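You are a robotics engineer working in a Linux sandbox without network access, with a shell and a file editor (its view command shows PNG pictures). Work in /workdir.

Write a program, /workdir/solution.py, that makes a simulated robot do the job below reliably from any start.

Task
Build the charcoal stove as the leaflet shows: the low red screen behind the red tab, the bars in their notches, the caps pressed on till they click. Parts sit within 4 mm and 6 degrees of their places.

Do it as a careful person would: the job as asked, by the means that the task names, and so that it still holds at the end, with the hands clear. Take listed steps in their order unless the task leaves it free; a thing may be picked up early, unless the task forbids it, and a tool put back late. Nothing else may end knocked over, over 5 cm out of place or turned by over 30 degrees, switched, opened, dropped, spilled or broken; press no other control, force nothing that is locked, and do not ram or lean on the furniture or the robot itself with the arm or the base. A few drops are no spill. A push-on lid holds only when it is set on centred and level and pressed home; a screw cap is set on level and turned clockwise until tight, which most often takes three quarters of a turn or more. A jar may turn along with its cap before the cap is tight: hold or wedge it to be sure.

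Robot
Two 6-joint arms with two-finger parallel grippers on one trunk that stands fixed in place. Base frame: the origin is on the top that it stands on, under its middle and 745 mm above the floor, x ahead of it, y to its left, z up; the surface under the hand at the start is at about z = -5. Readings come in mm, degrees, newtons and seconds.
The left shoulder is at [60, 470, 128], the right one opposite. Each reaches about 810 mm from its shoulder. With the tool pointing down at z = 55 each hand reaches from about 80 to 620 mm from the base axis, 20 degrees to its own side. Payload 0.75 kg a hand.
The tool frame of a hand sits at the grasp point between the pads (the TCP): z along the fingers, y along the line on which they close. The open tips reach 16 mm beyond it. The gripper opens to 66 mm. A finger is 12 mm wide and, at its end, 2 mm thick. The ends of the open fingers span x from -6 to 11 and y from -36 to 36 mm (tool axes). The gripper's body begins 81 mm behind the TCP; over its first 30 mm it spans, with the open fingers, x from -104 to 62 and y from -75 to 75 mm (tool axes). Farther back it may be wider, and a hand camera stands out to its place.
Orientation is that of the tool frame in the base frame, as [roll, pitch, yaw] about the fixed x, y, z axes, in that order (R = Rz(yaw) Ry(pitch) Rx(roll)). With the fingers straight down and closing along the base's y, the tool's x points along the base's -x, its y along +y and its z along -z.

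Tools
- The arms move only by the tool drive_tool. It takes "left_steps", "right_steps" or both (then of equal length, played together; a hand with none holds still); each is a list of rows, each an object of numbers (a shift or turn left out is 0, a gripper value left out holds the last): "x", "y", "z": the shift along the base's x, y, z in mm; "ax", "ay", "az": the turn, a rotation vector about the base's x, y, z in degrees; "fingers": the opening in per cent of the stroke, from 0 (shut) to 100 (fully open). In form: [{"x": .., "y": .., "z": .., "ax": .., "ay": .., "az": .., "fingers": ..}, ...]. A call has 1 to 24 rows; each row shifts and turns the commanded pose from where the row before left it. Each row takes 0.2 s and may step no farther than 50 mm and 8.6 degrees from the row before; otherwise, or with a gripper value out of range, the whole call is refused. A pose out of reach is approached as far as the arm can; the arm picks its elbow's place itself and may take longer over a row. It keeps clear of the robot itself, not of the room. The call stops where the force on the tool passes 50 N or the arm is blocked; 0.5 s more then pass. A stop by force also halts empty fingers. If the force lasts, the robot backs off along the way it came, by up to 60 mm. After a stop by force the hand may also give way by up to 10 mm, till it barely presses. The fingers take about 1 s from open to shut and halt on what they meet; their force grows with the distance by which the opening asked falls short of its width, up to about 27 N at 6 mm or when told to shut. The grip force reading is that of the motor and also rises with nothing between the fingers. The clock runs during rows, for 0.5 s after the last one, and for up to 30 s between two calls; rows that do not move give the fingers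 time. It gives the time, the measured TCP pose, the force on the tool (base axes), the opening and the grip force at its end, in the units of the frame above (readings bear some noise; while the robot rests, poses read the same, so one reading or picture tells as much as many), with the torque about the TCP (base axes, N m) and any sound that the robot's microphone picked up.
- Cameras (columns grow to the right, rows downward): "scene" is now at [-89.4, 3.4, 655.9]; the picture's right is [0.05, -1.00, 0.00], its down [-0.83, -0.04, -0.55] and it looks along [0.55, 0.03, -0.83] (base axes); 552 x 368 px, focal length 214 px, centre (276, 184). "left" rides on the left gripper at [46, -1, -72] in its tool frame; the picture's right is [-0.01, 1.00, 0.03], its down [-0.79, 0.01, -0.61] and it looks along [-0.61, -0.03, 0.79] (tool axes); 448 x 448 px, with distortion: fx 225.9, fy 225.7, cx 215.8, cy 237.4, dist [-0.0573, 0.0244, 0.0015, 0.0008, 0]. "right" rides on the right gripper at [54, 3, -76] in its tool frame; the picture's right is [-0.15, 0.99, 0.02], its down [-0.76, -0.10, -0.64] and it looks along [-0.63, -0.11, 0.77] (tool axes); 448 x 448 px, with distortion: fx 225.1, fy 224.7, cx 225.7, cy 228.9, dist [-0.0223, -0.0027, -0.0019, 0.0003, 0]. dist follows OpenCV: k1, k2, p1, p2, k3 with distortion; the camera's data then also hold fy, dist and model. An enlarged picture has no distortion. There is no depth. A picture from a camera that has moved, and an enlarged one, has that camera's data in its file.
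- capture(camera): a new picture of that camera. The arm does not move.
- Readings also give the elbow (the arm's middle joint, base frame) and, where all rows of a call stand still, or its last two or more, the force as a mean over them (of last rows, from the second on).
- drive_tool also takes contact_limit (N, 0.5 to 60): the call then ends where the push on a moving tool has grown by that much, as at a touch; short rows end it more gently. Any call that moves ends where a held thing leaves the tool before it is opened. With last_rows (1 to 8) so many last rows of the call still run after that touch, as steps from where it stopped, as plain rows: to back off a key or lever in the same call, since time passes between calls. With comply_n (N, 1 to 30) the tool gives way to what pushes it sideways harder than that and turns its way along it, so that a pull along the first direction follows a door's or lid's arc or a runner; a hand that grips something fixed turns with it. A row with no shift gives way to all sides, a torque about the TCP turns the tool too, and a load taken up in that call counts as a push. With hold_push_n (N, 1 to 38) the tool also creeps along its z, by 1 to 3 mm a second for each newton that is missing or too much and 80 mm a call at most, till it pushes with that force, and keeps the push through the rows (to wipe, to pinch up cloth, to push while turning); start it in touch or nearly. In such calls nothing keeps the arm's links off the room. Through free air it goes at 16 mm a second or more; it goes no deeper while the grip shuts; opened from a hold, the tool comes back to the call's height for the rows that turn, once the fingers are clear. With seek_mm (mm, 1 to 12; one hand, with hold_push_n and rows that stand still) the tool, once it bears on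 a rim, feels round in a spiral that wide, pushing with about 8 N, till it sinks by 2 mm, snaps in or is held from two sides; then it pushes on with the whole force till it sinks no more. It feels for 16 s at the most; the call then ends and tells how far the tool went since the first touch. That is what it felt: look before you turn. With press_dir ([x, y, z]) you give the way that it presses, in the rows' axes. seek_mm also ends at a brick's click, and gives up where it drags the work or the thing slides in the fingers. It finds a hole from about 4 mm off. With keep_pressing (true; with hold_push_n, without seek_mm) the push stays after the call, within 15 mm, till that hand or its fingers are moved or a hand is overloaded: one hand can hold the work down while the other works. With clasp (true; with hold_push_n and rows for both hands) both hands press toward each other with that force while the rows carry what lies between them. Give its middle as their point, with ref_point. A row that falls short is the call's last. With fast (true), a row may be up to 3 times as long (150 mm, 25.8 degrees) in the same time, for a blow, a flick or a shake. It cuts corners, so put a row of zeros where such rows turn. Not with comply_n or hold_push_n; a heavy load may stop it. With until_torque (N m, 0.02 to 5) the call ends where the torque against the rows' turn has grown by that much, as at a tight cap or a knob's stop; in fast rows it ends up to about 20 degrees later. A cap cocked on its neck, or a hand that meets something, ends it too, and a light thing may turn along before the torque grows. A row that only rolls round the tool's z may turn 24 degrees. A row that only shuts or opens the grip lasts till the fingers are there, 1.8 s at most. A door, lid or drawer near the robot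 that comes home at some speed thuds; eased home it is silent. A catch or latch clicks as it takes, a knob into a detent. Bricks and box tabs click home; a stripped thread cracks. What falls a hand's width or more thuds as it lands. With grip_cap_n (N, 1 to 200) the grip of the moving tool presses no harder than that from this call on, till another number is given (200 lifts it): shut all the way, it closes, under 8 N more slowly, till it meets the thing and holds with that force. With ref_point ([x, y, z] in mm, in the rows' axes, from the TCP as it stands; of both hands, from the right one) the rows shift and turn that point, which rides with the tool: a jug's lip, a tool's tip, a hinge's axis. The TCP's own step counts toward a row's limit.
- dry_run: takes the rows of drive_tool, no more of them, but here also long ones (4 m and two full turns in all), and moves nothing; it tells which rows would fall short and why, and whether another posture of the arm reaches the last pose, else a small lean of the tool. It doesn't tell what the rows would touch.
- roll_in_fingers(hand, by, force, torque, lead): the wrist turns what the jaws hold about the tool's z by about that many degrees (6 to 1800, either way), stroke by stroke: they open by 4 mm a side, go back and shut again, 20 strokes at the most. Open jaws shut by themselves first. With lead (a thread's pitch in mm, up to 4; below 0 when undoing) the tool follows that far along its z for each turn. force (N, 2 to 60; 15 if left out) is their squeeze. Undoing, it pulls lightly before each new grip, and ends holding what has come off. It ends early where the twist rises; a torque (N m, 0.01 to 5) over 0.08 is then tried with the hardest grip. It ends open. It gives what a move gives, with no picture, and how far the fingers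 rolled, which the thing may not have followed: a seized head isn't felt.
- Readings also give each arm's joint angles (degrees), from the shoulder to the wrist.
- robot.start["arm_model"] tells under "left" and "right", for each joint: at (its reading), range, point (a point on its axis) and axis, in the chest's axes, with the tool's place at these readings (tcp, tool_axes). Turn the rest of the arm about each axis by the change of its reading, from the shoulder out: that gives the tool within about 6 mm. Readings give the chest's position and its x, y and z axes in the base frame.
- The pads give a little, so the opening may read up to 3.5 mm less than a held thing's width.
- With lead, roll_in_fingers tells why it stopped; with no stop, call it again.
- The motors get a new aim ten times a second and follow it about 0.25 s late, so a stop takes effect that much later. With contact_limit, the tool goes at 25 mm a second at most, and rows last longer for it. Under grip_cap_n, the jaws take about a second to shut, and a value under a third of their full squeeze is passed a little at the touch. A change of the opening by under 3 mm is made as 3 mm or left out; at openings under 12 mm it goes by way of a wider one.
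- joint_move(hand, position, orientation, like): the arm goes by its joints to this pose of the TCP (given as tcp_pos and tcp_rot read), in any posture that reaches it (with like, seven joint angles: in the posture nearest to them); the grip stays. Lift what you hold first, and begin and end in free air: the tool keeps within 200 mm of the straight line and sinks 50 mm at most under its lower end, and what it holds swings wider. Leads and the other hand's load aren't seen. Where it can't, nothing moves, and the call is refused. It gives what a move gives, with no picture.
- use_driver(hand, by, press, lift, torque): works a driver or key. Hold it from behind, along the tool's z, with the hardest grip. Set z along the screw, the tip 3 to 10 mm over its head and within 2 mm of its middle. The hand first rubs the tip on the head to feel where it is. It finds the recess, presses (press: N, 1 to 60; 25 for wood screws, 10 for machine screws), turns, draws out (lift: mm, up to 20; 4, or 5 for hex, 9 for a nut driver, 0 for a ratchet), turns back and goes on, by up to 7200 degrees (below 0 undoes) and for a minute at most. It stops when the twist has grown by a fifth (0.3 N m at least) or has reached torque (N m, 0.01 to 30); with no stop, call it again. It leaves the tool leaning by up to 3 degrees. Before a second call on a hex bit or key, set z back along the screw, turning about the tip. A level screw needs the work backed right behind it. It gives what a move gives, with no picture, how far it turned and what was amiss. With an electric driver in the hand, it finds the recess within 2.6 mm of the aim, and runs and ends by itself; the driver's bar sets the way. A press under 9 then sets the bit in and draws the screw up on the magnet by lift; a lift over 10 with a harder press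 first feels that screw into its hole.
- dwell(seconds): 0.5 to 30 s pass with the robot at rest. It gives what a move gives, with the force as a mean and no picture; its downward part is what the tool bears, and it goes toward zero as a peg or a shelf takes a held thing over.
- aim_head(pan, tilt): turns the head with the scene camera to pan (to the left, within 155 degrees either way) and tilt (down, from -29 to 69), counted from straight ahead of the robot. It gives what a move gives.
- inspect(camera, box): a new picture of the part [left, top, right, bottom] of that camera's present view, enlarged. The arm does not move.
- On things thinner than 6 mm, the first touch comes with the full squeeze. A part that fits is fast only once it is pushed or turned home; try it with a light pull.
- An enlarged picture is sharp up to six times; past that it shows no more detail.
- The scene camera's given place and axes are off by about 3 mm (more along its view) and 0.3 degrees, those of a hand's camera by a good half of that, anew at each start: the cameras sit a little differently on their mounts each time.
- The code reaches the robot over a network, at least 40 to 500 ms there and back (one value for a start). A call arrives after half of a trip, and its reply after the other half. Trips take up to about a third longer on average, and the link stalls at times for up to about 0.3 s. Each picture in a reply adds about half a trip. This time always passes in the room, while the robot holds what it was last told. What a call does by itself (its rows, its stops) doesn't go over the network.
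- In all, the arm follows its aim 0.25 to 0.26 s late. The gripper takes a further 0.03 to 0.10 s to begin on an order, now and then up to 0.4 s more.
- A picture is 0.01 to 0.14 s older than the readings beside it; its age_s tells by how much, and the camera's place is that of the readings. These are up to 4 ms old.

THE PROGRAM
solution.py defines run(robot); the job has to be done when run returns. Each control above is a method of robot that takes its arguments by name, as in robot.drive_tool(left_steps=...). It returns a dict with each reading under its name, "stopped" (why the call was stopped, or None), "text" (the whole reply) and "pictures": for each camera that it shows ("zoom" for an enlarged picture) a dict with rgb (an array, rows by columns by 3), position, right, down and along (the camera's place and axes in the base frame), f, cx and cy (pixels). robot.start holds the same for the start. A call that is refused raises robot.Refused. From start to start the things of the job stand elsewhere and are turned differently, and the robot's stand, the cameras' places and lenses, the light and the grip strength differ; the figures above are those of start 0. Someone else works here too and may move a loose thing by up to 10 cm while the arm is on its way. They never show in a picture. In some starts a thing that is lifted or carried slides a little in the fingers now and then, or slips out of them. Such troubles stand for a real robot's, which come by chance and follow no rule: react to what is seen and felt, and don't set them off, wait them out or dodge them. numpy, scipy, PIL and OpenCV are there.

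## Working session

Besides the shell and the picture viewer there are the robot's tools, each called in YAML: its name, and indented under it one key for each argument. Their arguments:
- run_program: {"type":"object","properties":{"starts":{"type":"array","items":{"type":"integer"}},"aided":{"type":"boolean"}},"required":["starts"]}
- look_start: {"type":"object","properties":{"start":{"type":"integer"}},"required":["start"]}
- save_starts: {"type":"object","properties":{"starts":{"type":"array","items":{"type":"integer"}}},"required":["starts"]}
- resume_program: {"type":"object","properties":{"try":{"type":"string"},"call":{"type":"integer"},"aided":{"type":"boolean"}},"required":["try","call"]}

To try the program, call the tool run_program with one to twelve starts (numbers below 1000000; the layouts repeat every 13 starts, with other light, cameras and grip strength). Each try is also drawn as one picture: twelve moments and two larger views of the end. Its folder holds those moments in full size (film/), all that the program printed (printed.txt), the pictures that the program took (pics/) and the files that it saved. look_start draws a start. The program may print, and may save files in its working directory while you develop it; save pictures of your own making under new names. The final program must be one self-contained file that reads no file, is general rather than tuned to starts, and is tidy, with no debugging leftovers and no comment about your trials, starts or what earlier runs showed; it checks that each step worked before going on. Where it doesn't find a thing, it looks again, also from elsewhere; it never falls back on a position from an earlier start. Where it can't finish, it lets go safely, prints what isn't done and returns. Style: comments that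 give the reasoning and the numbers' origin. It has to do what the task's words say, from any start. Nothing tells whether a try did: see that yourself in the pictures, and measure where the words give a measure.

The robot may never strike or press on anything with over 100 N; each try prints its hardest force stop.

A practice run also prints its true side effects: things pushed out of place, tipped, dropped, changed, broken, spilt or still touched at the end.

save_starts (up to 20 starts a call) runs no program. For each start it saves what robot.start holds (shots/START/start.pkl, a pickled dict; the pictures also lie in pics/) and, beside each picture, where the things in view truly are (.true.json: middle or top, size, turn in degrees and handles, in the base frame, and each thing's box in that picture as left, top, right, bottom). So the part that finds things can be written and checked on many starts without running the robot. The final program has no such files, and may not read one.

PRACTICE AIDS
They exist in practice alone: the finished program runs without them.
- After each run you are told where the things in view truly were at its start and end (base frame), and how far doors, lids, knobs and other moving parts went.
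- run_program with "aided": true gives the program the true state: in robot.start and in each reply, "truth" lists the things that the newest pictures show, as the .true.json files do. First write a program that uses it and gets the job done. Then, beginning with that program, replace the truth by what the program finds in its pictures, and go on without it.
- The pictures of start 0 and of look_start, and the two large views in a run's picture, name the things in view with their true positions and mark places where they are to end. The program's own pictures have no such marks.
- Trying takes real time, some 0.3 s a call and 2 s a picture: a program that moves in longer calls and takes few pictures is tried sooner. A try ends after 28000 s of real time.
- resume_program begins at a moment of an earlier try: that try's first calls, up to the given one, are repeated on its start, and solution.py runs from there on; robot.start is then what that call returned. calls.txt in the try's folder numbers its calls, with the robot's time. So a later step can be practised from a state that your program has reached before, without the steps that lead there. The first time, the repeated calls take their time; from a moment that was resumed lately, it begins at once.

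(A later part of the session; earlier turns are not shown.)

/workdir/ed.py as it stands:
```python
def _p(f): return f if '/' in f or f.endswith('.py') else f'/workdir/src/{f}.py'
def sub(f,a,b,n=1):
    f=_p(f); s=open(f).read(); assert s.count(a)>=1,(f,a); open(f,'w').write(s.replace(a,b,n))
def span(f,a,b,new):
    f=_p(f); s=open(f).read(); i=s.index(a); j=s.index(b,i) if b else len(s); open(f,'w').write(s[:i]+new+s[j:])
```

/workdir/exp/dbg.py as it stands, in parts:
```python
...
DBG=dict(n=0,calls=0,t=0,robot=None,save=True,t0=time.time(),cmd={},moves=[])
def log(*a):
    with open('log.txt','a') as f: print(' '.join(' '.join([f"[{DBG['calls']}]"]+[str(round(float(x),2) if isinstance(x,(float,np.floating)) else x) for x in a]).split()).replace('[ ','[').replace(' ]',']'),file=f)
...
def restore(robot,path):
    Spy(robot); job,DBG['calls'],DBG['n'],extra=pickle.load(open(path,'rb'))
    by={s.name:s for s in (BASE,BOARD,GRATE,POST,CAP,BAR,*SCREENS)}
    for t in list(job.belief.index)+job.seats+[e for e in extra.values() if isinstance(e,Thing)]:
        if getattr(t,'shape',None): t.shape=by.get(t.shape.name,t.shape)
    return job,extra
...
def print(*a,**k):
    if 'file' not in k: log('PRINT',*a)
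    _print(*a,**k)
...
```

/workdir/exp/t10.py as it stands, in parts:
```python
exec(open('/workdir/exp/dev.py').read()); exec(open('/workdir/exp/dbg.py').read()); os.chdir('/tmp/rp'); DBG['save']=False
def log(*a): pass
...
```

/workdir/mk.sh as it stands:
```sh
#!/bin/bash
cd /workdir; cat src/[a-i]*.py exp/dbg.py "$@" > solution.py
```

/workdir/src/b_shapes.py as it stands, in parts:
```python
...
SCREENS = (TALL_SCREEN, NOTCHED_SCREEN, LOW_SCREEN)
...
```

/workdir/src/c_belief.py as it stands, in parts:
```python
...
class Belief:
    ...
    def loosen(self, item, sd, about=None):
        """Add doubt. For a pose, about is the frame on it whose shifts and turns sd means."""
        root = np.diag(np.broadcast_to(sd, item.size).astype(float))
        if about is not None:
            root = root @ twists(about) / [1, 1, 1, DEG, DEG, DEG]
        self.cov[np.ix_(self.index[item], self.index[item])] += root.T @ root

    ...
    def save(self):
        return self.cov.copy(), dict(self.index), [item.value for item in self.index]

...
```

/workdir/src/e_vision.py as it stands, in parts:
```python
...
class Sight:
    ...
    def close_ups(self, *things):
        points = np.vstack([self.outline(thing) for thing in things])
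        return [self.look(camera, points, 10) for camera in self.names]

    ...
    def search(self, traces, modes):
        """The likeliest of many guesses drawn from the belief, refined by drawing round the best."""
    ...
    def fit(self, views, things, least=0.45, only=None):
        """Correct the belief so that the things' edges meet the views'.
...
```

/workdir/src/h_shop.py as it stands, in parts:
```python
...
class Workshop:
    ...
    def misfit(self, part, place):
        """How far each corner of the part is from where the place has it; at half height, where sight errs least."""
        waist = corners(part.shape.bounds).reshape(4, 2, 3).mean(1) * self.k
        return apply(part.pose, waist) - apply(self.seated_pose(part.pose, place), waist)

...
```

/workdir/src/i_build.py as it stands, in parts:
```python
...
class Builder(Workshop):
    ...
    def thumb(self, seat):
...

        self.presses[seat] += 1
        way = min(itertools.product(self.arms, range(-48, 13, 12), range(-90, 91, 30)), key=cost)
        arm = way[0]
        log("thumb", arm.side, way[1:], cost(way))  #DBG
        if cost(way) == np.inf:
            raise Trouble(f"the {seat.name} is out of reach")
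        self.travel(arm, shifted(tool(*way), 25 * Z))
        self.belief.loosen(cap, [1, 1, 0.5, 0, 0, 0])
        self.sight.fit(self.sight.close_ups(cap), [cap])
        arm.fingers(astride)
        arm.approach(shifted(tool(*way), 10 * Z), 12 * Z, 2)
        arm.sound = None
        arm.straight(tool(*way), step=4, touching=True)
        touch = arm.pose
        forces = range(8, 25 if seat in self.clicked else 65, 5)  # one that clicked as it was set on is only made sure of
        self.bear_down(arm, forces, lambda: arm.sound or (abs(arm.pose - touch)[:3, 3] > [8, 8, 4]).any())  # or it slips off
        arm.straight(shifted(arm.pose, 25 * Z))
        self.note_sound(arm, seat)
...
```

View /tmp/b.png

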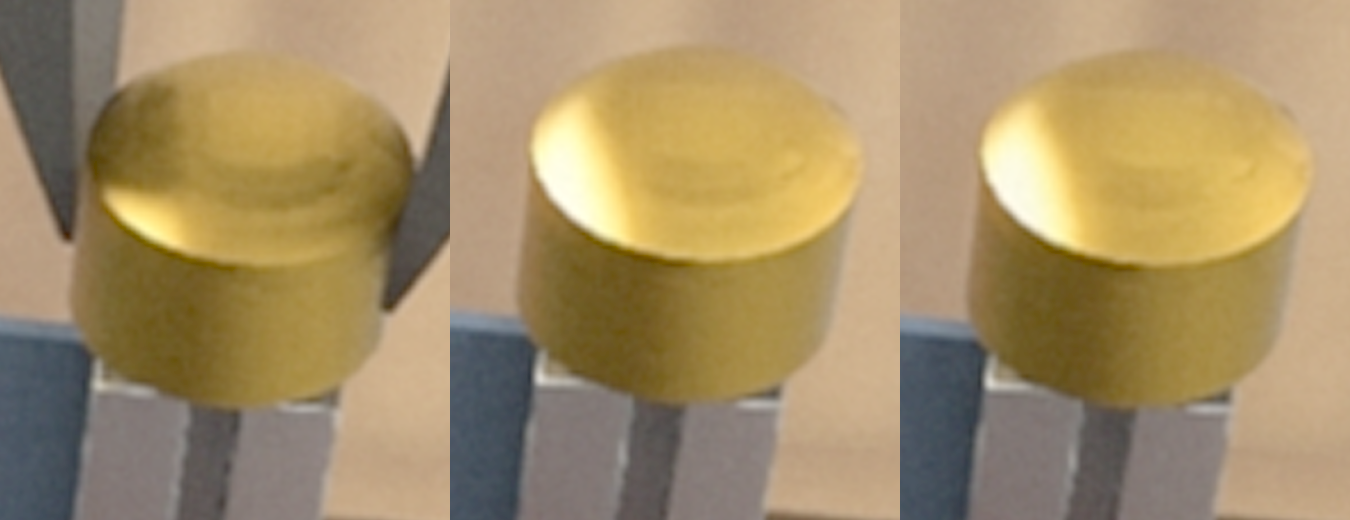

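```bash
cd /workdir; cat > exp/slides.py <<'EOF'
import glob,re,collections,numpy as np
S=collections.defaultdict(list); N=collections.Counter(); D=collections.defaultdict(list)
for f in sorted(glob.glob('/workdir/runs/02[4-9]_*/log.txt')+glob.glob('/workdir/runs/03*/log.txt')):
    part=None; tag=f.split('/')[-2].replace('_start','/')
    for l in open(f):
        m=re.search(r'plan (.*?) ->',l)
        if m: part=m[1].split()[-1]; part='low' if 'low' in m[1] else part
        if re.search(r'\] grip ',l): N[part]+=1
        m=re.search(r'inhand \[(.*?)\]',l)
        if m:
            d=np.array(m[1].split(),float)
            if np.hypot(d[0],d[2])>4.5: S[part].append(f'{tag}:{d[0]:.0f},{d[2]:.0f}')
        if 'STOP' in l and 'left the tool' in l: D[part].append(tag+':'+re.search(r'row (\d+)',l)[1])
for p in N: print(p,N[p],'\n  slides',' '.join(S[p]),'\n  drops',' '.join(D[p]))
EOF
python3 exp/slides.py; grep -l "click" exp/*.py
```

```text
grate 204 
  slides 024/14:-0,-6 024/20:-0,-6 025/28:1,-5 025/29:0,-6 026/41:1,-6 027/50:-2,-6 027/61:2,-5 031/96:-1,-5 
  drops 026/47:4 027/52:5 027/54:4 030/83:3 030/92:5 031/102:5
post 470 
  slides 025/29:-1,-8 025/31:2,-31 025/31:3,-10 026/38:6,-6 026/42:-3,-4 026/42:-6,-5 026/42:14,-26 026/42:-2,-7 027/50:-12,-19 027/52:-1,-19 027/61:10,-22 028/63:2,-20 030/93:2,-4 031/100:-10,-19 031/94:-2,-17 031/94:-0,-5 
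  drops 026/48:5
screen 239 
  slides 024/20:2,-7 024/20:-4,5 025/28:-1,-5 025/28:2,-5 025/36:0,-6 026/38:5,4 027/57:-5,-2 027/58:-4,-2 031/100:2,-4 
  drops 
low 75 
  slides 025/30:-0,-8 026/46:1,-10 030/87:-0,-6 031/103:-0,-4 031/94:0,-7 031/94:0,-7 
  drops 028/64:5
bar 383 
  slides 027/58:-1,-9 
  drops 025/29:4 025/29:4 025/33:1 026/47:4 026/47:3 027/51:4 027/54:1 027/57:4 031/100:5 031/100:9 031/96:21
cap 496 
  slides 027/54:-2,-5 
  drops 024/14:6 025/29:19 025/29:10 025/31:8 025/31:5 025/36:6 027/50:4 028/65:8 030/87:1 031/103:7 031/96:6 031/96:5
```

```bash
cd /workdir && cat > /tmp/e6.py <<'EOF'
from ed import *
sub('i_build','''        self.belief.loosen(cap, [1, 1, 0.5, 0, 0, 0])
        self.sight.fit(self.sight.close_ups(cap), [cap])
''','''        self.belief.loosen(cap, [1, 1, 1.5, 0, 0, 0])
        views = self.sight.close_ups(cap)
        debug_cap(self, seat, views)  #DBG
        seen = self.sight.fit(views, [cap, seat.parent])
        # Sounds are told only for the time of a move, so a click can be missed. Till it clicks, a cap stands 1 mm proud.
        if self.presses[seat] > 1 and seen and self.misfit(cap, seat)[:, 2].mean() < 0.3:
            self.clicked.add(seat)
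''')
open('/workdir/exp/dbg.py','a').write('''
def debug_cap(job,seat,views):
    b=job.belief; saved=b.save(); cap,post=seat.part,seat.parent; out=[]
    near=[s.part for s in job.seats if s.part and s.shape in SCREENS]
    for steps in ([[cap]],[[cap,post]],[[post]+near,[cap]],[[cap,post,job.base]]):
        q=[job.sight.fit(views,t) for t in steps]
        out.append(f"{job.misfit(cap,seat)[:,2].mean():.2f}/{min(q):.2f}"); b.restore(saved)
    log('capheight',seat in job.clicked,*out)
''')
EOF
PYTHONPATH=. python3 /tmp/e6.py && ./mk.sh && rm -rf runs/02[0-7]_*/pics runs/02[0-7]_*/record.pkl; df -h /workdir | tail -1
```

```text
/dev/vda        252G   46G   36G  57% /
```

run_program:
  starts: [118,119,120,121,122,123,124,125,126,127,128,129]
  aided: true

```text
start 118: the program ran to its end; ended at 1744 s after 918 calls; force stops 0; side effects: none; picture: runs/033_start118/film.png
truly, at the start (base frame, mm): coal grate middle [151.0, 332.0, 13.0], turned 96.0 degrees; coal grate middle [280.0, 465.0, 13.0], turned -96.0 degrees; low screen middle [433.0, 465.0, 31.0], turned 73.0 degrees; notched screen middle [547.0, 431.0, 54.0], turned -107.0 degrees; notched screen middle [508.0, 442.0, 54.0], turned -107.0 degrees; tall screen middle [469.0, 454.0, 54.0], turned -107.0 degrees; grooved post middle [377.0, -118.0, 69.0], turned 86.0 degrees; grooved post middle [373.0, -181.0, 69.0], turned 85.0 degrees; grooved post middle [369.0, -244.0, 69.0], turned 86.0 degrees; grooved post middle [365.0, -307.0, 69.0], turned 86.0 degrees; pot bar middle [130.0, -197.0, 18.0], turned 86.0 degrees; pot bar middle [176.0, -200.0, 18.0], turned 96.0 degrees; pot bar middle [235.0, -197.0, 18.0], turned 90.0 degrees; post cap middle [268.0,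 -139.0, 12.0], turned 48.0 degrees; post cap middle [299.0, -194.0, 12.0], turned 38.0 degrees; post cap middle [277.0, -243.0, 12.0], turned 47.0 degrees
truly, at the end (base frame, mm): coal grate middle [351.0, 142.0, 31.0], turned 93.0 degrees; coal grate middle [355.0, 57.0, 31.0], turned -87.0 degrees; low screen middle [253.0, 92.0, 60.0], turned -87.0 degrees; notched screen middle [350.0, 201.0, 83.0], turned -177.0 degrees; notched screen middle [360.0, -3.0, 83.0], turned 3.0 degrees; tall screen middle [456.0, 105.0, 83.0], turned -87.0 degrees; grooved post middle [461.0, 3.0, 77.0], turned -177.0 degrees; grooved post middle [451.0, 206.0, 77.0], turned -177.0 degrees; grooved post middle [271.0, -125.0, 14.0], turned 90.0 degrees; grooved post middle [248.0, 195.0, 77.0], turned -177.0 degrees; pot bar middle [406.0, 101.0, 127.0], turned 93.0 degrees; pot bar middle [355.0, 100.0, 127.0], turned 93.0 degrees; pot bar middle [305.0, 97.0, 127.0], turned -87.0 degrees; post cap middle [451.0, 206.0, 141.0], turned 21.0 degrees; post cap middle [461.0, 3.0, 141.0], turned 130.0 degrees; post cap middle [248.0, 195.0, 141.0], turned -100.0 degrees
Not done: front right post, front right cap

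start 119: the program ran to its end; ended at 1295 s after 757 calls; force stops 0; side effects: none; picture: runs/033_start119/film.png
truly, at the start (base frame, mm): coal grate middle [275.0, 460.0, 15.0], turned 91.0 degrees; coal grate middle [221.0, 632.0, 15.0], turned -77.0 degrees; low screen middle [427.0, 553.0, 34.0], turned 112.0 degrees; notched screen middle [464.0, 567.0, 58.0], turned -68.0 degrees; notched screen middle [503.0, 583.0, 58.0], turned -68.0 degrees; tall screen middle [542.0, 599.0, 58.0], turned -68.0 degrees; grooved post middle [505.0, 47.0, 73.0], turned 178.0 degrees; grooved post middle [505.0, -19.0, 73.0], turned -84.0 degrees; grooved post middle [505.0, -84.0, 73.0], turned 90.0 degrees; grooved post middle [506.0, -150.0, 73.0], turned 90.0 degrees; pot bar middle [253.0, -36.0, 20.0], turned 90.0 degrees; pot bar middle [296.0, -42.0, 20.0], turned 99.0 degrees; pot bar middle [364.0, -27.0, 20.0], turned 96.0 degrees; post cap middle [435.0, 34.0, 14.0], turned -47.0 degrees; post cap middle [440.0, -31.0, 14.0], turned 167.0 degrees; post cap middle [409.0, -87.0, 14.0], turned 130.0 degrees
truly, at the end (base frame, mm): coal grate middle [364.0, 291.0, 34.0], turned 91.0 degrees; coal grate middle [366.0, 203.0, 34.0], turned -89.0 degrees; low screen middle [259.0, 245.0, 64.0], turned 91.0 degrees; notched screen middle [365.0, 141.0, 88.0], turned 1.0 degrees; notched screen middle [364.0, 354.0, 88.0], turned -179.0 degrees; tall screen middle [471.0, 250.0, 88.0], turned -89.0 degrees; grooved post middle [472.0, 143.0, 82.0], turned 91.0 degrees; grooved post middle [260.0, 140.0, 82.0], turned 1.0 degrees; grooved post middle [258.0, 351.0, 82.0], turned -179.0 degrees; grooved post middle [469.0, 355.0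, 82.0], turned -179.0 degrees; pot bar middle [417.0, 248.0, 134.0], turned 91.0 degrees; pot bar middle [365.0, 247.0, 134.0], turned 90.0 degrees; pot bar middle [312.0, 246.0, 134.0], turned 90.0 degrees; post cap middle [469.0, 355.0, 149.0], turned -75.0 degrees; post cap middle [260.0, 140.0, 149.0], turned 158.0 degrees; post cap middle [258.0, 351.0, 149.0], turned -155.0 degrees
The stove is built.

start 120: the program ran to its end; ended at 1608 s after 859 calls; force stops 0; side effects: none; picture: runs/033_start120/film.png
truly, at the start (base frame, mm): coal grate middle [278.0, 310.0, 14.0], turned 100.0 degrees; coal grate middle [253.0, 511.0, 14.0], turned -13.0 degrees; low screen middle [447.0, 458.0, 32.0], turned 90.0 degrees; notched screen middle [567.0, 457.0, 55.0], turned -90.0 degrees; notched screen middle [485.0, 458.0, 55.0], turned -90.0 degrees; tall screen middle [526.0, 457.0, 55.0], turned -90.0 degrees; grooved post middle [482.0, -81.0, 70.0], turned -173.0 degrees; grooved post middle [488.0, -144.0, 70.0], turned -85.0 degrees; grooved post middle [494.0, -207.0, 70.0], turned 0.0 degrees; grooved post middle [500.0, -270.0, 70.0], turned 96.0 degrees; pot bar middle [248.0, -173.0, 19.0], turned 102.0 degrees; pot bar middle [299.0, -205.0, 19.0], turned 103.0 degrees; pot bar middle [346.0, -180.0, 19.0], turned 92.0 degrees; post cap middle [413.0, -77.0, 13.0], turned -43.0 degrees; post cap middle [414.0, -144.0, 13.0], turned -141.0 degrees; post cap middle [417.0, -230.0, 13.0], turned -54.0 degrees
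truly, at the end (base frame, mm): coal grate middle [354.0, 154.0, 32.0], turned 92.0 degrees; coal grate middle [356.0, 68.0, 32.0], turned -88.0 degrees; low screen middle [252.0, 109.0, 61.0], turned 92.0 degrees; notched screen middle [352.0, 214.0, 84.0], turned -178.0 degrees; notched screen middle [358.0, 8.0, 84.0], turned 2.0 degrees; tall screen middle [457.0, 115.0, 84.0], turned -88.0 degrees; grooved post middle [255.0, 5.0, 78.0], turned -88.0 degrees; grooved post middle [249.0, 211.0, 78.0], turned 2.0 degrees; grooved post middle [460.0, 11.0, 78.0], turned -88.0 degrees; grooved post middle [454.0, 217.0, 78.0], turned -178.0 degrees; pot bar middle [355.0, 112.0, 129.0], turned 92.0 degrees; pot bar middle [406.0, 113.0, 129.0], turned 92.0 degrees; pot bar middle [304.0, 110.0, 129.0], turned 92.0 degrees; post cap middle [460.0, 11.0, 143.0], turned -72.0 degrees; post cap middle [249.0, 211.0, 143.0], turned -38.0 degrees; post cap middle [454.0, 217.0, 143.0], turned 2.0 degrees
The stove is built.

start 121: the program ran to its end; ended at 1244 s after 784 calls; force stops 0; side effects: none; picture: runs/033_start121/film.png
truly, at the start (base frame, mm): coal grate middle [360.0, 498.0, 20.0], turned -177.0 degrees; coal grate middle [231.0, 622.0, 20.0], turned 100.0 degrees; low screen middle [474.0, 578.0, 39.0], turned 71.0 degrees; notched screen middle [511.0, 565.0, 63.0], turned -109.0 degrees; notched screen middle [592.0, 538.0, 63.0], turned -109.0 degrees; tall screen middle [552.0, 552.0, 63.0], turned -109.0 degrees; grooved post middle [461.0, 28.0, 78.0], turned 86.0 degrees; grooved post middle [457.0, -38.0, 78.0], turned -179.0 degrees; grooved post middle [453.0, -104.0, 78.0], turned 86.0 degrees; grooved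 post middle [449.0, -170.0, 78.0], turned 86.0 degrees; pot bar middle [201.0, -55.0, 25.0], turned 86.0 degrees; pot bar middle [251.0, -44.0, 25.0], turned -91.0 degrees; pot bar middle [289.0, -75.0, 25.0], turned 89.0 degrees; post cap middle [387.0, 9.0, 19.0], turned 31.0 degrees; post cap middle [352.0, -43.0, 19.0], turned -141.0 degrees; post cap middle [361.0, -118.0, 19.0], turned 79.0 degrees
truly, at the end (base frame, mm): coal grate middle [368.0, 285.0, 39.0], turned 89.0 degrees; coal grate middle [368.0, 196.0, 39.0], turned 89.0 degrees; low screen middle [261.0, 243.0, 69.0], turned -91.0 degrees; notched screen middle [365.0, 134.0, 93.0], turned -1.0 degrees; notched screen middle [370.0, 348.0, 93.0], turned -1.0 degrees; tall screen middle [475.0, 240.0, 93.0], turned 89.0 degrees; grooved post middle [476.0, 346.0, 87.0], turned 179.0 degrees; grooved post middle [259.0, 136.0, 87.0], turned -91.0 degrees; grooved post middle [263.0, 349.0, 87.0], turned 89.0 degrees; grooved post middle [473.0, 132.0, 87.0], turned 89.0 degrees; pot bar middle [421.0, 240.0, 139.0], turned 89.0 degrees; pot bar middle [368.0, 240.0, 139.0], turned -91.0 degrees; pot bar middle [314.0, 241.0, 139.0], turned 89.0 degrees; post cap middle [476.0, 346.0, 154.0], turned 61.0 degrees; post cap middle [473.0, 132.0, 154.0], turned -121.0 degrees; post cap middle [263.0, 349.0, 154.0], turned -102.0 degrees
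Setback: stopped in row 1 (right hand): the held thing left the tool; the commanded pose is now the measured one
The stove is built.

start 122: the program ran to its end; ended at 1562 s after 887 calls; force stops 0; side effects: none; picture: runs/033_start122/film.png
truly, at the start (base frame, mm): coal grate middle [67.0, 190.0, 18.0], turned -96.0 degrees; coal grate middle [179.0, 331.0, 18.0], turned 90.0 degrees; low screen middle [457.0, 431.0, 36.0], turned 89.0 degrees; notched screen middle [494.0, 430.0, 58.0], turned -91.0 degrees; notched screen middle [534.0, 429.0, 58.0], turned -91.0 degrees; tall screen middle [574.0, 428.0, 58.0], turned -91.0 degrees; grooved post middle [511.0, -82.0, 73.0], turned 102.0 degrees; grooved post middle [524.0, -142.0, 73.0], turned 102.0 degrees; grooved post middle [536.0, -203.0, 73.0], turned 102.0 degrees; grooved post middle [549.0, -264.0, 73.0], turned 102.0 degrees; pot bar middle [300.0, -196.0, 23.0], turned 106.0 degrees; pot bar middle [340.0, -196.0, 23.0], turned 101.0 degrees; pot bar middle [390.0, -208.0, 23.0], turned 97.0 degrees; post cap middle [434.0, -103.0, 17.0], turned 70.0 degrees; post cap middle [425.0, -140.0, 17.0], turned 102.0 degrees; post cap middle [442.0, -229.0, 17.0], turned 63.0 degrees
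truly, at the end (base frame, mm): coal grate middle [376.0, 55.0, 36.0], turned -85.0 degrees; coal grate middle [368.0, 139.0, 36.0], turned 95.0 degrees; low screen middle [272.0, 87.0, 64.0], turned 95.0 degrees; notched screen middle [380.0, -4.0, 86.0], turned -175.0 degrees; notched screen middle [362.0, 195.0, 86.0], turned -175.0 degrees; tall screen middle [471.0, 105.0, 86.0], turned -85.0 degrees; grooved post middle [281.0, -12.0, 81.0], turned -175.0 degrees; grooved post middle [480.0, 6.0, 81.0], turned 95.0 degrees; grooved post middle [263.0, 187.0, 81.0], turned -175.0 degrees; grooved post middle [462.0, 205.0, 81.0], turned 95.0 degrees; pot bar middle [421.0, 101.0, 130.0], turned 95.0 degrees; pot bar middle [371.0, 96.0, 130.0], turned 95.0 degrees; pot bar middle [322.0, 92.0, 130.0], turned 95.0 degrees; post cap middle [480.0, 6.0, 144.0], turned 34.0 degrees; post cap middle [281.0, -12.0, 144.0], turned 138.0 degrees; post cap middle [462.0, 205.0, 144.0], turned -170.0 degrees
The stove is built.

start 123: the program ran to its end; ended at 1401 s after 813 calls; force stops 0; side effects: none; picture: runs/033_start123/film.png
truly, at the start (base frame, mm): coal grate middle [320.0, 417.0, 12.0], turned -101.0 degrees; coal grate middle [333.0, 572.0, 12.0], turned 100.0 degrees; low screen middle [511.0, 494.0, 30.0], turned 79.0 degrees; notched screen middle [549.0, 487.0, 53.0], turned -101.0 degrees; notched screen middle [629.0, 471.0, 53.0], turned -101.0 degrees; tall screen middle [589.0, 479.0, 53.0], turned -101.0 degrees; grooved post middle [423.0, -47.0, 68.0], turned 82.0 degrees; grooved post middle [414.0, -110.0, 68.0], turned 82.0 degrees; grooved post middle [405.0, -173.0, 68.0], turned 82.0 degrees; grooved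 post middle [396.0, -236.0, 68.0], turned 82.0 degrees; pot bar middle [168.0, -106.0, 17.0], turned -98.0 degrees; pot bar middle [219.0, -93.0, 17.0], turned 79.0 degrees; pot bar middle [266.0, -104.0, 17.0], turned 84.0 degrees; post cap middle [348.0, -47.0, 10.0], turned -56.0 degrees; post cap middle [350.0, -96.0, 10.0], turned 152.0 degrees; post cap middle [333.0, -138.0, 10.0], turned 153.0 degrees
truly, at the end (base frame, mm): coal grate middle [384.0, 205.0, 30.0], turned -97.0 degrees; coal grate middle [374.0, 119.0, 30.0], turned 83.0 degrees; low screen middle [278.0, 175.0, 59.0], turned -97.0 degrees; notched screen middle [365.0, 60.0, 82.0], turned -7.0 degrees; notched screen middle [391.0, 264.0, 82.0], turned -7.0 degrees; tall screen middle [481.0, 149.0, 82.0], turned 83.0 degrees; grooved post middle [264.0, 72.0, 76.0], turned 83.0 degrees; grooved post middle [290.0, 276.0, 76.0], turned 173.0 degrees; grooved post middle [468.0, 47.0, 76.0], turned -7.0 degrees; grooved post middle [493.0, 251.0, 76.0], turned 173.0 degrees; pot bar middle [429.0, 155.0, 126.0], turned -97.0 degrees; pot bar middle [378.0, 162.0, 126.0], turned 83.0 degrees; pot bar middle [328.0, 168.0, 126.0], turned 83.0 degrees; post cap middle [468.0, 47.0, 141.0], turned -115.0 degrees; post cap middle [493.0, 251.0, 141.0], turned 112.0 degrees; post cap middle [290.0, 276.0, 141.0], turned 131.0 degrees
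Setback: the grate is not where it was
The stove is built.

start 124: the program ran to its end; ended at 1434 s after 843 calls; force stops 0; side effects: none; picture: runs/033_start124/film.png
truly, at the start (base frame, mm): coal grate middle [13.0, 282.0, 10.0], turned -101.0 degrees; coal grate middle [229.0, 321.0, 10.0], turned -5.0 degrees; low screen middle [332.0, 487.0, 29.0], turned 72.0 degrees; notched screen middle [368.0, 475.0, 52.0], turned -108.0 degrees; notched screen middle [446.0, 449.0, 52.0], turned -108.0 degrees; tall screen middle [407.0, 462.0, 52.0], turned -108.0 degrees; grooved post middle [431.0, -114.0, 66.0], turned 5.0 degrees; grooved post middle [442.0, -176.0, 66.0], turned 100.0 degrees; grooved post middle [453.0, -239.0, 66.0], turned 105.0 degrees; grooved post middle [465.0, -301.0, 66.0], turned 100.0 degrees; pot bar middle [208.0, -251.0, 15.0], turned 100.0 degrees; pot bar middle [257.0, -254.0, 15.0], turned 100.0 degrees; pot bar middle [299.0, -235.0, 15.0], turned 100.0 degrees; post cap middle [363.0, -141.0, 9.0], turned 93.0 degrees; post cap middle [349.0, -196.0, 9.0], turned -152.0 degrees; post cap middle [353.0, -286.0, 9.0], turned -80.0 degrees
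truly, at the end (base frame, mm): coal grate middle [304.0, 50.0, 29.0], turned 105.0 degrees; coal grate middle [282.0, 133.0, 29.0], turned 105.0 degrees; low screen middle [195.0, 63.0, 57.0], turned -75.0 degrees; notched screen middle [320.0, -8.0, 80.0], turned 15.0 degrees; notched screen middle [266.0, 190.0, 80.0], turned -165.0 degrees; tall screen middle [392.0, 118.0, 80.0], turned -74.0 degrees; grooved post middle [222.0, -35.0, 75.0], turned 105.0 degrees; grooved post middle [419.0, 19.0, 75.0], turned 105.0 degrees; grooved post middle [167.0, 162.0, 75.0], turned 105.0 degrees; grooved post middle [365.0, 217.0, 75.0], turned -75.0 degrees; pot bar middle [342.0, 104.0, 125.0], turned 105.0 degrees; pot bar middle [293.0, 92.0, 125.0], turned -75.0 degrees; pot bar middle [244.0, 78.0, 125.0], turned -75.0 degrees; post cap middle [365.0, 217.0, 139.0], turned 7.0 degrees; post cap middle [419.0, 19.0, 139.0], turned 122.0 degrees; post cap middle [222.0, -35.0, 139.0], turned -35.0 degrees
The stove is built.

start 125: the program ran to its end; ended at 1441 s after 852 calls; force stops 0; side effects: none; picture: runs/033_start125/film.png
truly, at the start (base frame, mm): coal grate middle [310.0, 285.0, 18.0], turned -86.0 degrees; coal grate middle [279.0, 465.0, 18.0], turned -21.0 degrees; low screen middle [463.0, 395.0, 37.0], turned 106.0 degrees; notched screen middle [500.0, 406.0, 60.0], turned -74.0 degrees; notched screen middle [579.0, 429.0, 60.0], turned -74.0 degrees; tall screen middle [540.0, 418.0, 60.0], turned -74.0 degrees; grooved post middle [442.0, -118.0, 75.0], turned 92.0 degrees; grooved post middle [444.0, -182.0, 75.0], turned 92.0 degrees; grooved post middle [446.0, -246.0, 75.0], turned 176.0 degrees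; grooved post middle [447.0, -310.0, 75.0], turned 96.0 degrees; pot bar middle [194.0, -244.0, 23.0], turned 96.0 degrees; pot bar middle [240.0, -230.0, 23.0], turned 97.0 degrees; pot bar middle [287.0, -234.0, 23.0], turned 97.0 degrees; post cap middle [380.0, -121.0, 17.0], turned 145.0 degrees; post cap middle [357.0, -160.0, 17.0], turned 103.0 degrees; post cap middle [358.0, -223.0, 17.0], turned 19.0 degrees
truly, at the end (base frame, mm): coal grate middle [363.0, 56.0, 37.0], turned -88.0 degrees; coal grate middle [360.0, 142.0, 37.0], turned -88.0 degrees; low screen middle [258.0, 96.0, 66.0], turned 92.0 degrees; notched screen middle [363.0, -5.0, 89.0], turned -178.0 degrees; notched screen middle [358.0, 203.0, 89.0], turned -178.0 degrees; tall screen middle [464.0, 103.0, 89.0], turned -89.0 degrees; grooved post middle [260.0, -7.0, 83.0], turned 92.0 degrees; grooved post middle [255.0, 200.0, 83.0], turned -178.0 degrees; grooved post middle [467.0, -2.0, 83.0], turned 92.0 degrees; grooved post middle [461.0, 206.0, 83.0], turned 92.0 degrees; pot bar middle [412.0, 100.0, 134.0], turned 91.0 degrees; pot bar middle [308.0, 97.0, 134.0], turned 91.0 degrees; pot bar middle [360.0, 99.0, 134.0], turned 91.0 degrees; post cap middle [467.0, -2.0, 149.0], turned 96.0 degrees; post cap middle [260.0, -7.0, 149.0], turned 125.0 degrees; post cap middle [255.0, 200.0, 149.0], turned -131.0 degrees
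The stove is built.

start 126: the program ran to its end; ended at 1368 s after 810 calls; force stops 0; side effects: none; picture: runs/033_start126/film.png
truly, at the start (base frame, mm): coal grate middle [336.0, 225.0, 11.0], turned -99.0 degrees; coal grate middle [317.0, 418.0, 11.0], turned 5.0 degrees; low screen middle [468.0, 354.0, 29.0], turned 78.0 degrees; notched screen middle [506.0, 347.0, 52.0], turned -102.0 degrees; notched screen middle [586.0, 330.0, 52.0], turned -102.0 degrees; tall screen middle [546.0, 338.0, 52.0], turned -102.0 degrees; grooved post middle [462.0, -197.0, 67.0], turned 86.0 degrees; grooved post middle [458.0, -260.0, 67.0], turned 2.0 degrees; grooved post middle [455.0, -324.0, 67.0], turned 90.0 degrees; grooved post middle [452.0, -387.0, 67.0], turned 87.0 degrees; pot bar middle [224.0, -281.0, 16.0], turned 88.0 degrees; pot bar middle [275.0, -280.0, 16.0], turned 95.0 degrees; pot bar middle [311.0, -292.0, 16.0], turned 99.0 degrees; post cap middle [381.0, -198.0, 10.0], turned 176.0 degrees; post cap middle [394.0, -249.0, 10.0], turned -133.0 degrees; post cap middle [370.0, -313.0, 10.0], turned 174.0 degrees
truly, at the end (base frame, mm): coal grate middle [371.0, 65.0, 29.0], turned -90.0 degrees; coal grate middle [369.0, -21.0, 29.0], turned 90.0 degrees; low screen middle [267.0, 23.0, 58.0], turned 89.0 degrees; notched screen middle [368.0, -79.0, 81.0], turned 180.0 degrees; notched screen middle [369.0, 124.0, 81.0], turned -1.0 degrees; tall screen middle [472.0, 22.0, 81.0], turned -91.0 degrees; grooved post middle [266.0, -79.0, 76.0], turned 90.0 degrees; grooved post middle [268.0, 125.0, 76.0], turned 89.0 degrees; grooved post middle [471.0, -81.0, 76.0], turned 90.0 degrees; grooved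 post middle [472.0, 123.0, 76.0], turned 180.0 degrees; pot bar middle [420.0, 22.0, 126.0], turned -90.0 degrees; pot bar middle [318.0, 22.0, 126.0], turned 90.0 degrees; pot bar middle [369.0, 21.0, 126.0], turned -90.0 degrees; post cap middle [471.0, -81.0, 140.0], turned -165.0 degrees; post cap middle [472.0, 123.0, 140.0], turned -20.0 degrees; post cap middle [268.0, 125.0, 140.0], turned 88.0 degrees
The stove is built.

start 127: the program ran to its end; ended at 1517 s after 947 calls; force stops 0; side effects: none; picture: runs/033_start127/film.png
truly, at the start (base frame, mm): coal grate middle [252.0, 383.0, 18.0], turned -116.0 degrees; coal grate middle [268.0, 533.0, 18.0], turned 165.0 degrees; low screen middle [442.0, 507.0, 35.0], turned -101.0 degrees; notched screen middle [553.0, 495.0, 56.0], turned -101.0 degrees; notched screen middle [515.0, 502.0, 56.0], turned -101.0 degrees; tall screen middle [478.0, 509.0, 56.0], turned -101.0 degrees; grooved post middle [470.0, -46.0, 70.0], turned 93.0 degrees; grooved post middle [473.0, -105.0, 70.0], turned -87.0 degrees; grooved post middle [476.0, -164.0, 70.0], turned 93.0 degrees; grooved post middle [480.0, -223.0, 70.0], turned 93.0 degrees; pot bar middle [253.0, -156.0, 22.0], turned 93.0 degrees; pot bar middle [290.0, -145.0, 22.0], turned 93.0 degrees; pot bar middle [337.0, -156.0, 22.0], turned 100.0 degrees; post cap middle [426.0, -66.0, 17.0], turned -54.0 degrees; post cap middle [386.0, -116.0, 17.0], turned -148.0 degrees; post cap middle [395.0, -185.0, 17.0], turned 138.0 degrees
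truly, at the end (base frame, mm): coal grate middle [372.0, 215.0, 35.0], turned -90.0 degrees; coal grate middle [373.0, 136.0, 35.0], turned 90.0 degrees; low screen middle [276.0, 175.0, 62.0], turned 90.0 degrees; notched screen middle [370.0, 79.0, 83.0], turned -180.0 degrees; notched screen middle [371.0, 270.0, 83.0], turned 0.0 degrees; tall screen middle [467.0, 177.0, 83.0], turned 89.0 degrees; grooved post middle [275.0, 79.0, 78.0], turned -180.0 degrees; grooved post middle [276.0, 271.0, 78.0], turned 0.0 degrees; grooved post middle [467.0, 80.0, 78.0], turned -90.0 degrees; grooved post middle [467.0, 272.0, 78.0], turned -180.0 degrees; pot bar middle [323.0, 177.0, 125.0], turned 90.0 degrees; pot bar middle [370.0, 176.0, 125.0], turned 90.0 degrees; pot bar middle [418.0, 176.0, 125.0], turned 90.0 degrees; post cap middle [275.0, 79.0, 138.0], turned -26.0 degrees; post cap middle [276.0, 271.0, 138.0], turned -98.0 degrees; post cap middle [467.0, 80.0, 138.0], turned 178.0 degrees
Setback: the bar is not where it was
The stove is built.

start 128: the program ran to its end; ended at 1407 s after 877 calls; force stops 0; side effects: none; picture: runs/033_start128/film.png
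truly, at the start (base frame, mm): coal grate middle [108.0, 200.0, 13.0], turned 1.0 degrees; coal grate middle [280.0, 338.0, 13.0], turned 111.0 degrees; low screen middle [472.0, 376.0, 32.0], turned 101.0 degrees; notched screen middle [510.0, 384.0, 55.0], turned -79.0 degrees; notched screen middle [550.0, 392.0, 55.0], turned -79.0 degrees; tall screen middle [591.0, 400.0, 55.0], turned -79.0 degrees; grooved post middle [448.0, -118.0, 70.0], turned 98.0 degrees; grooved post middle [456.0, -182.0, 70.0], turned 9.0 degrees; grooved post middle [465.0, -245.0, 70.0], turned -175.0 degrees; grooved post middle [474.0, -309.0, 70.0], turned 98.0 degrees; pot bar middle [231.0, -238.0, 19.0], turned 100.0 degrees; pot bar middle [260.0, -227.0, 19.0], turned 99.0 degrees; pot bar middle [318.0, -237.0, 19.0], turned 112.0 degrees; post cap middle [378.0, -119.0, 12.0], turned -128.0 degrees; post cap middle [360.0, -211.0, 12.0], turned 26.0 degrees; post cap middle [376.0, -255.0, 12.0], turned -51.0 degrees
truly, at the end (base frame, mm): coal grate middle [339.0, 129.0, 32.0], turned 91.0 degrees; coal grate middle [341.0, 43.0, 32.0], turned 91.0 degrees; low screen middle [236.0, 86.0, 61.0], turned 90.0 degrees; notched screen middle [339.0, 190.0, 84.0], turned -179.0 degrees; notched screen middle [340.0, -18.0, 84.0], turned 1.0 degrees; tall screen middle [444.0, 88.0, 84.0], turned -89.0 degrees; grooved post middle [237.0, -18.0, 79.0], turned -179.0 degrees; grooved post middle [235.0, 189.0, 79.0], turned 1.0 degrees; grooved post middle [444.0, -17.0, 79.0], turned -179.0 degrees; grooved post middle [442.0, 190.0, 79.0], turned -179.0 degrees; pot bar middle [340.0, 87.0, 129.0], turned 90.0 degrees; pot bar middle [391.0, 87.0, 129.0], turned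 90.0 degrees; pot bar middle [288.0, 85.0, 129.0], turned -90.0 degrees; post cap middle [444.0, -17.0, 144.0], turned 132.0 degrees; post cap middle [442.0, 190.0, 144.0], turned -42.0 degrees; post cap middle [237.0, -18.0, 144.0], turned -180.0 degrees
The stove is built.

start 129: the program ran to its end; ended at 1396 s after 846 calls; force stops 0; side effects: none; picture: runs/033_start129/film.png
truly, at the start (base frame, mm): coal grate middle [258.0, 300.0, 17.0], turned 73.0 degrees; coal grate middle [266.0, 456.0, 17.0], turned -152.0 degrees; low screen middle [431.0, 461.0, 34.0], turned -97.0 degrees; notched screen middle [466.0, 457.0, 55.0], turned -97.0 degrees; notched screen middle [503.0, 452.0, 55.0], turned -97.0 degrees; tall screen middle [540.0, 447.0, 55.0], turned -97.0 degrees; grooved post middle [436.0, -95.0, 69.0], turned -93.0 degrees; grooved post middle [433.0, -153.0, 69.0], turned 87.0 degrees; grooved post middle [429.0, -211.0, 69.0], turned 87.0 degrees; grooved post middle [426.0, -269.0, 69.0], turned 91.0 degrees; pot bar middle [208.0, -170.0, 22.0], turned 87.0 degrees; pot bar middle [256.0, -176.0, 22.0], turned 80.0 degrees; pot bar middle [299.0, -160.0, 22.0], turned -95.0 degrees; post cap middle [363.0, -91.0, 16.0], turned 59.0 degrees; post cap middle [377.0, -132.0, 16.0], turned -105.0 degrees; post cap middle [356.0, -193.0, 16.0], turned -47.0 degrees
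truly, at the end (base frame, mm): coal grate middle [385.0, 56.0, 34.0], turned 83.0 degrees; coal grate middle [395.0, 133.0, 34.0], turned -97.0 degrees; low screen middle [297.0, 105.0, 60.0], turned 83.0 degrees; notched screen middle [401.0, 186.0, 81.0], turned 173.0 degrees; notched screen middle [379.0, -1.0, 81.0], turned -7.0 degrees; tall screen middle [484.0, 82.0, 81.0], turned -97.0 degrees; grooved post middle [285.0, 12.0, 76.0], turned -98.0 degrees; grooved post middle [308.0, 198.0, 76.0], turned -98.0 degrees; grooved post middle [495.0, 175.0, 76.0], turned 174.0 degrees; grooved post middle [472.0, -11.0, 76.0], turned 173.0 degrees; pot bar middle [437.0, 89.0, 122.0], turned 83.0 degrees; pot bar middle [390.0, 95.0, 122.0], turned 83.0 degrees; pot bar middle [344.0, 100.0, 122.0], turned -97.0 degrees; post cap middle [472.0, -11.0, 135.0], turned -41.0 degrees; post cap middle [495.0, 175.0, 135.0], turned 19.0 degrees; post cap middle [308.0, 198.0, 135.0], turned 27.0 degrees
The stove is built.
```

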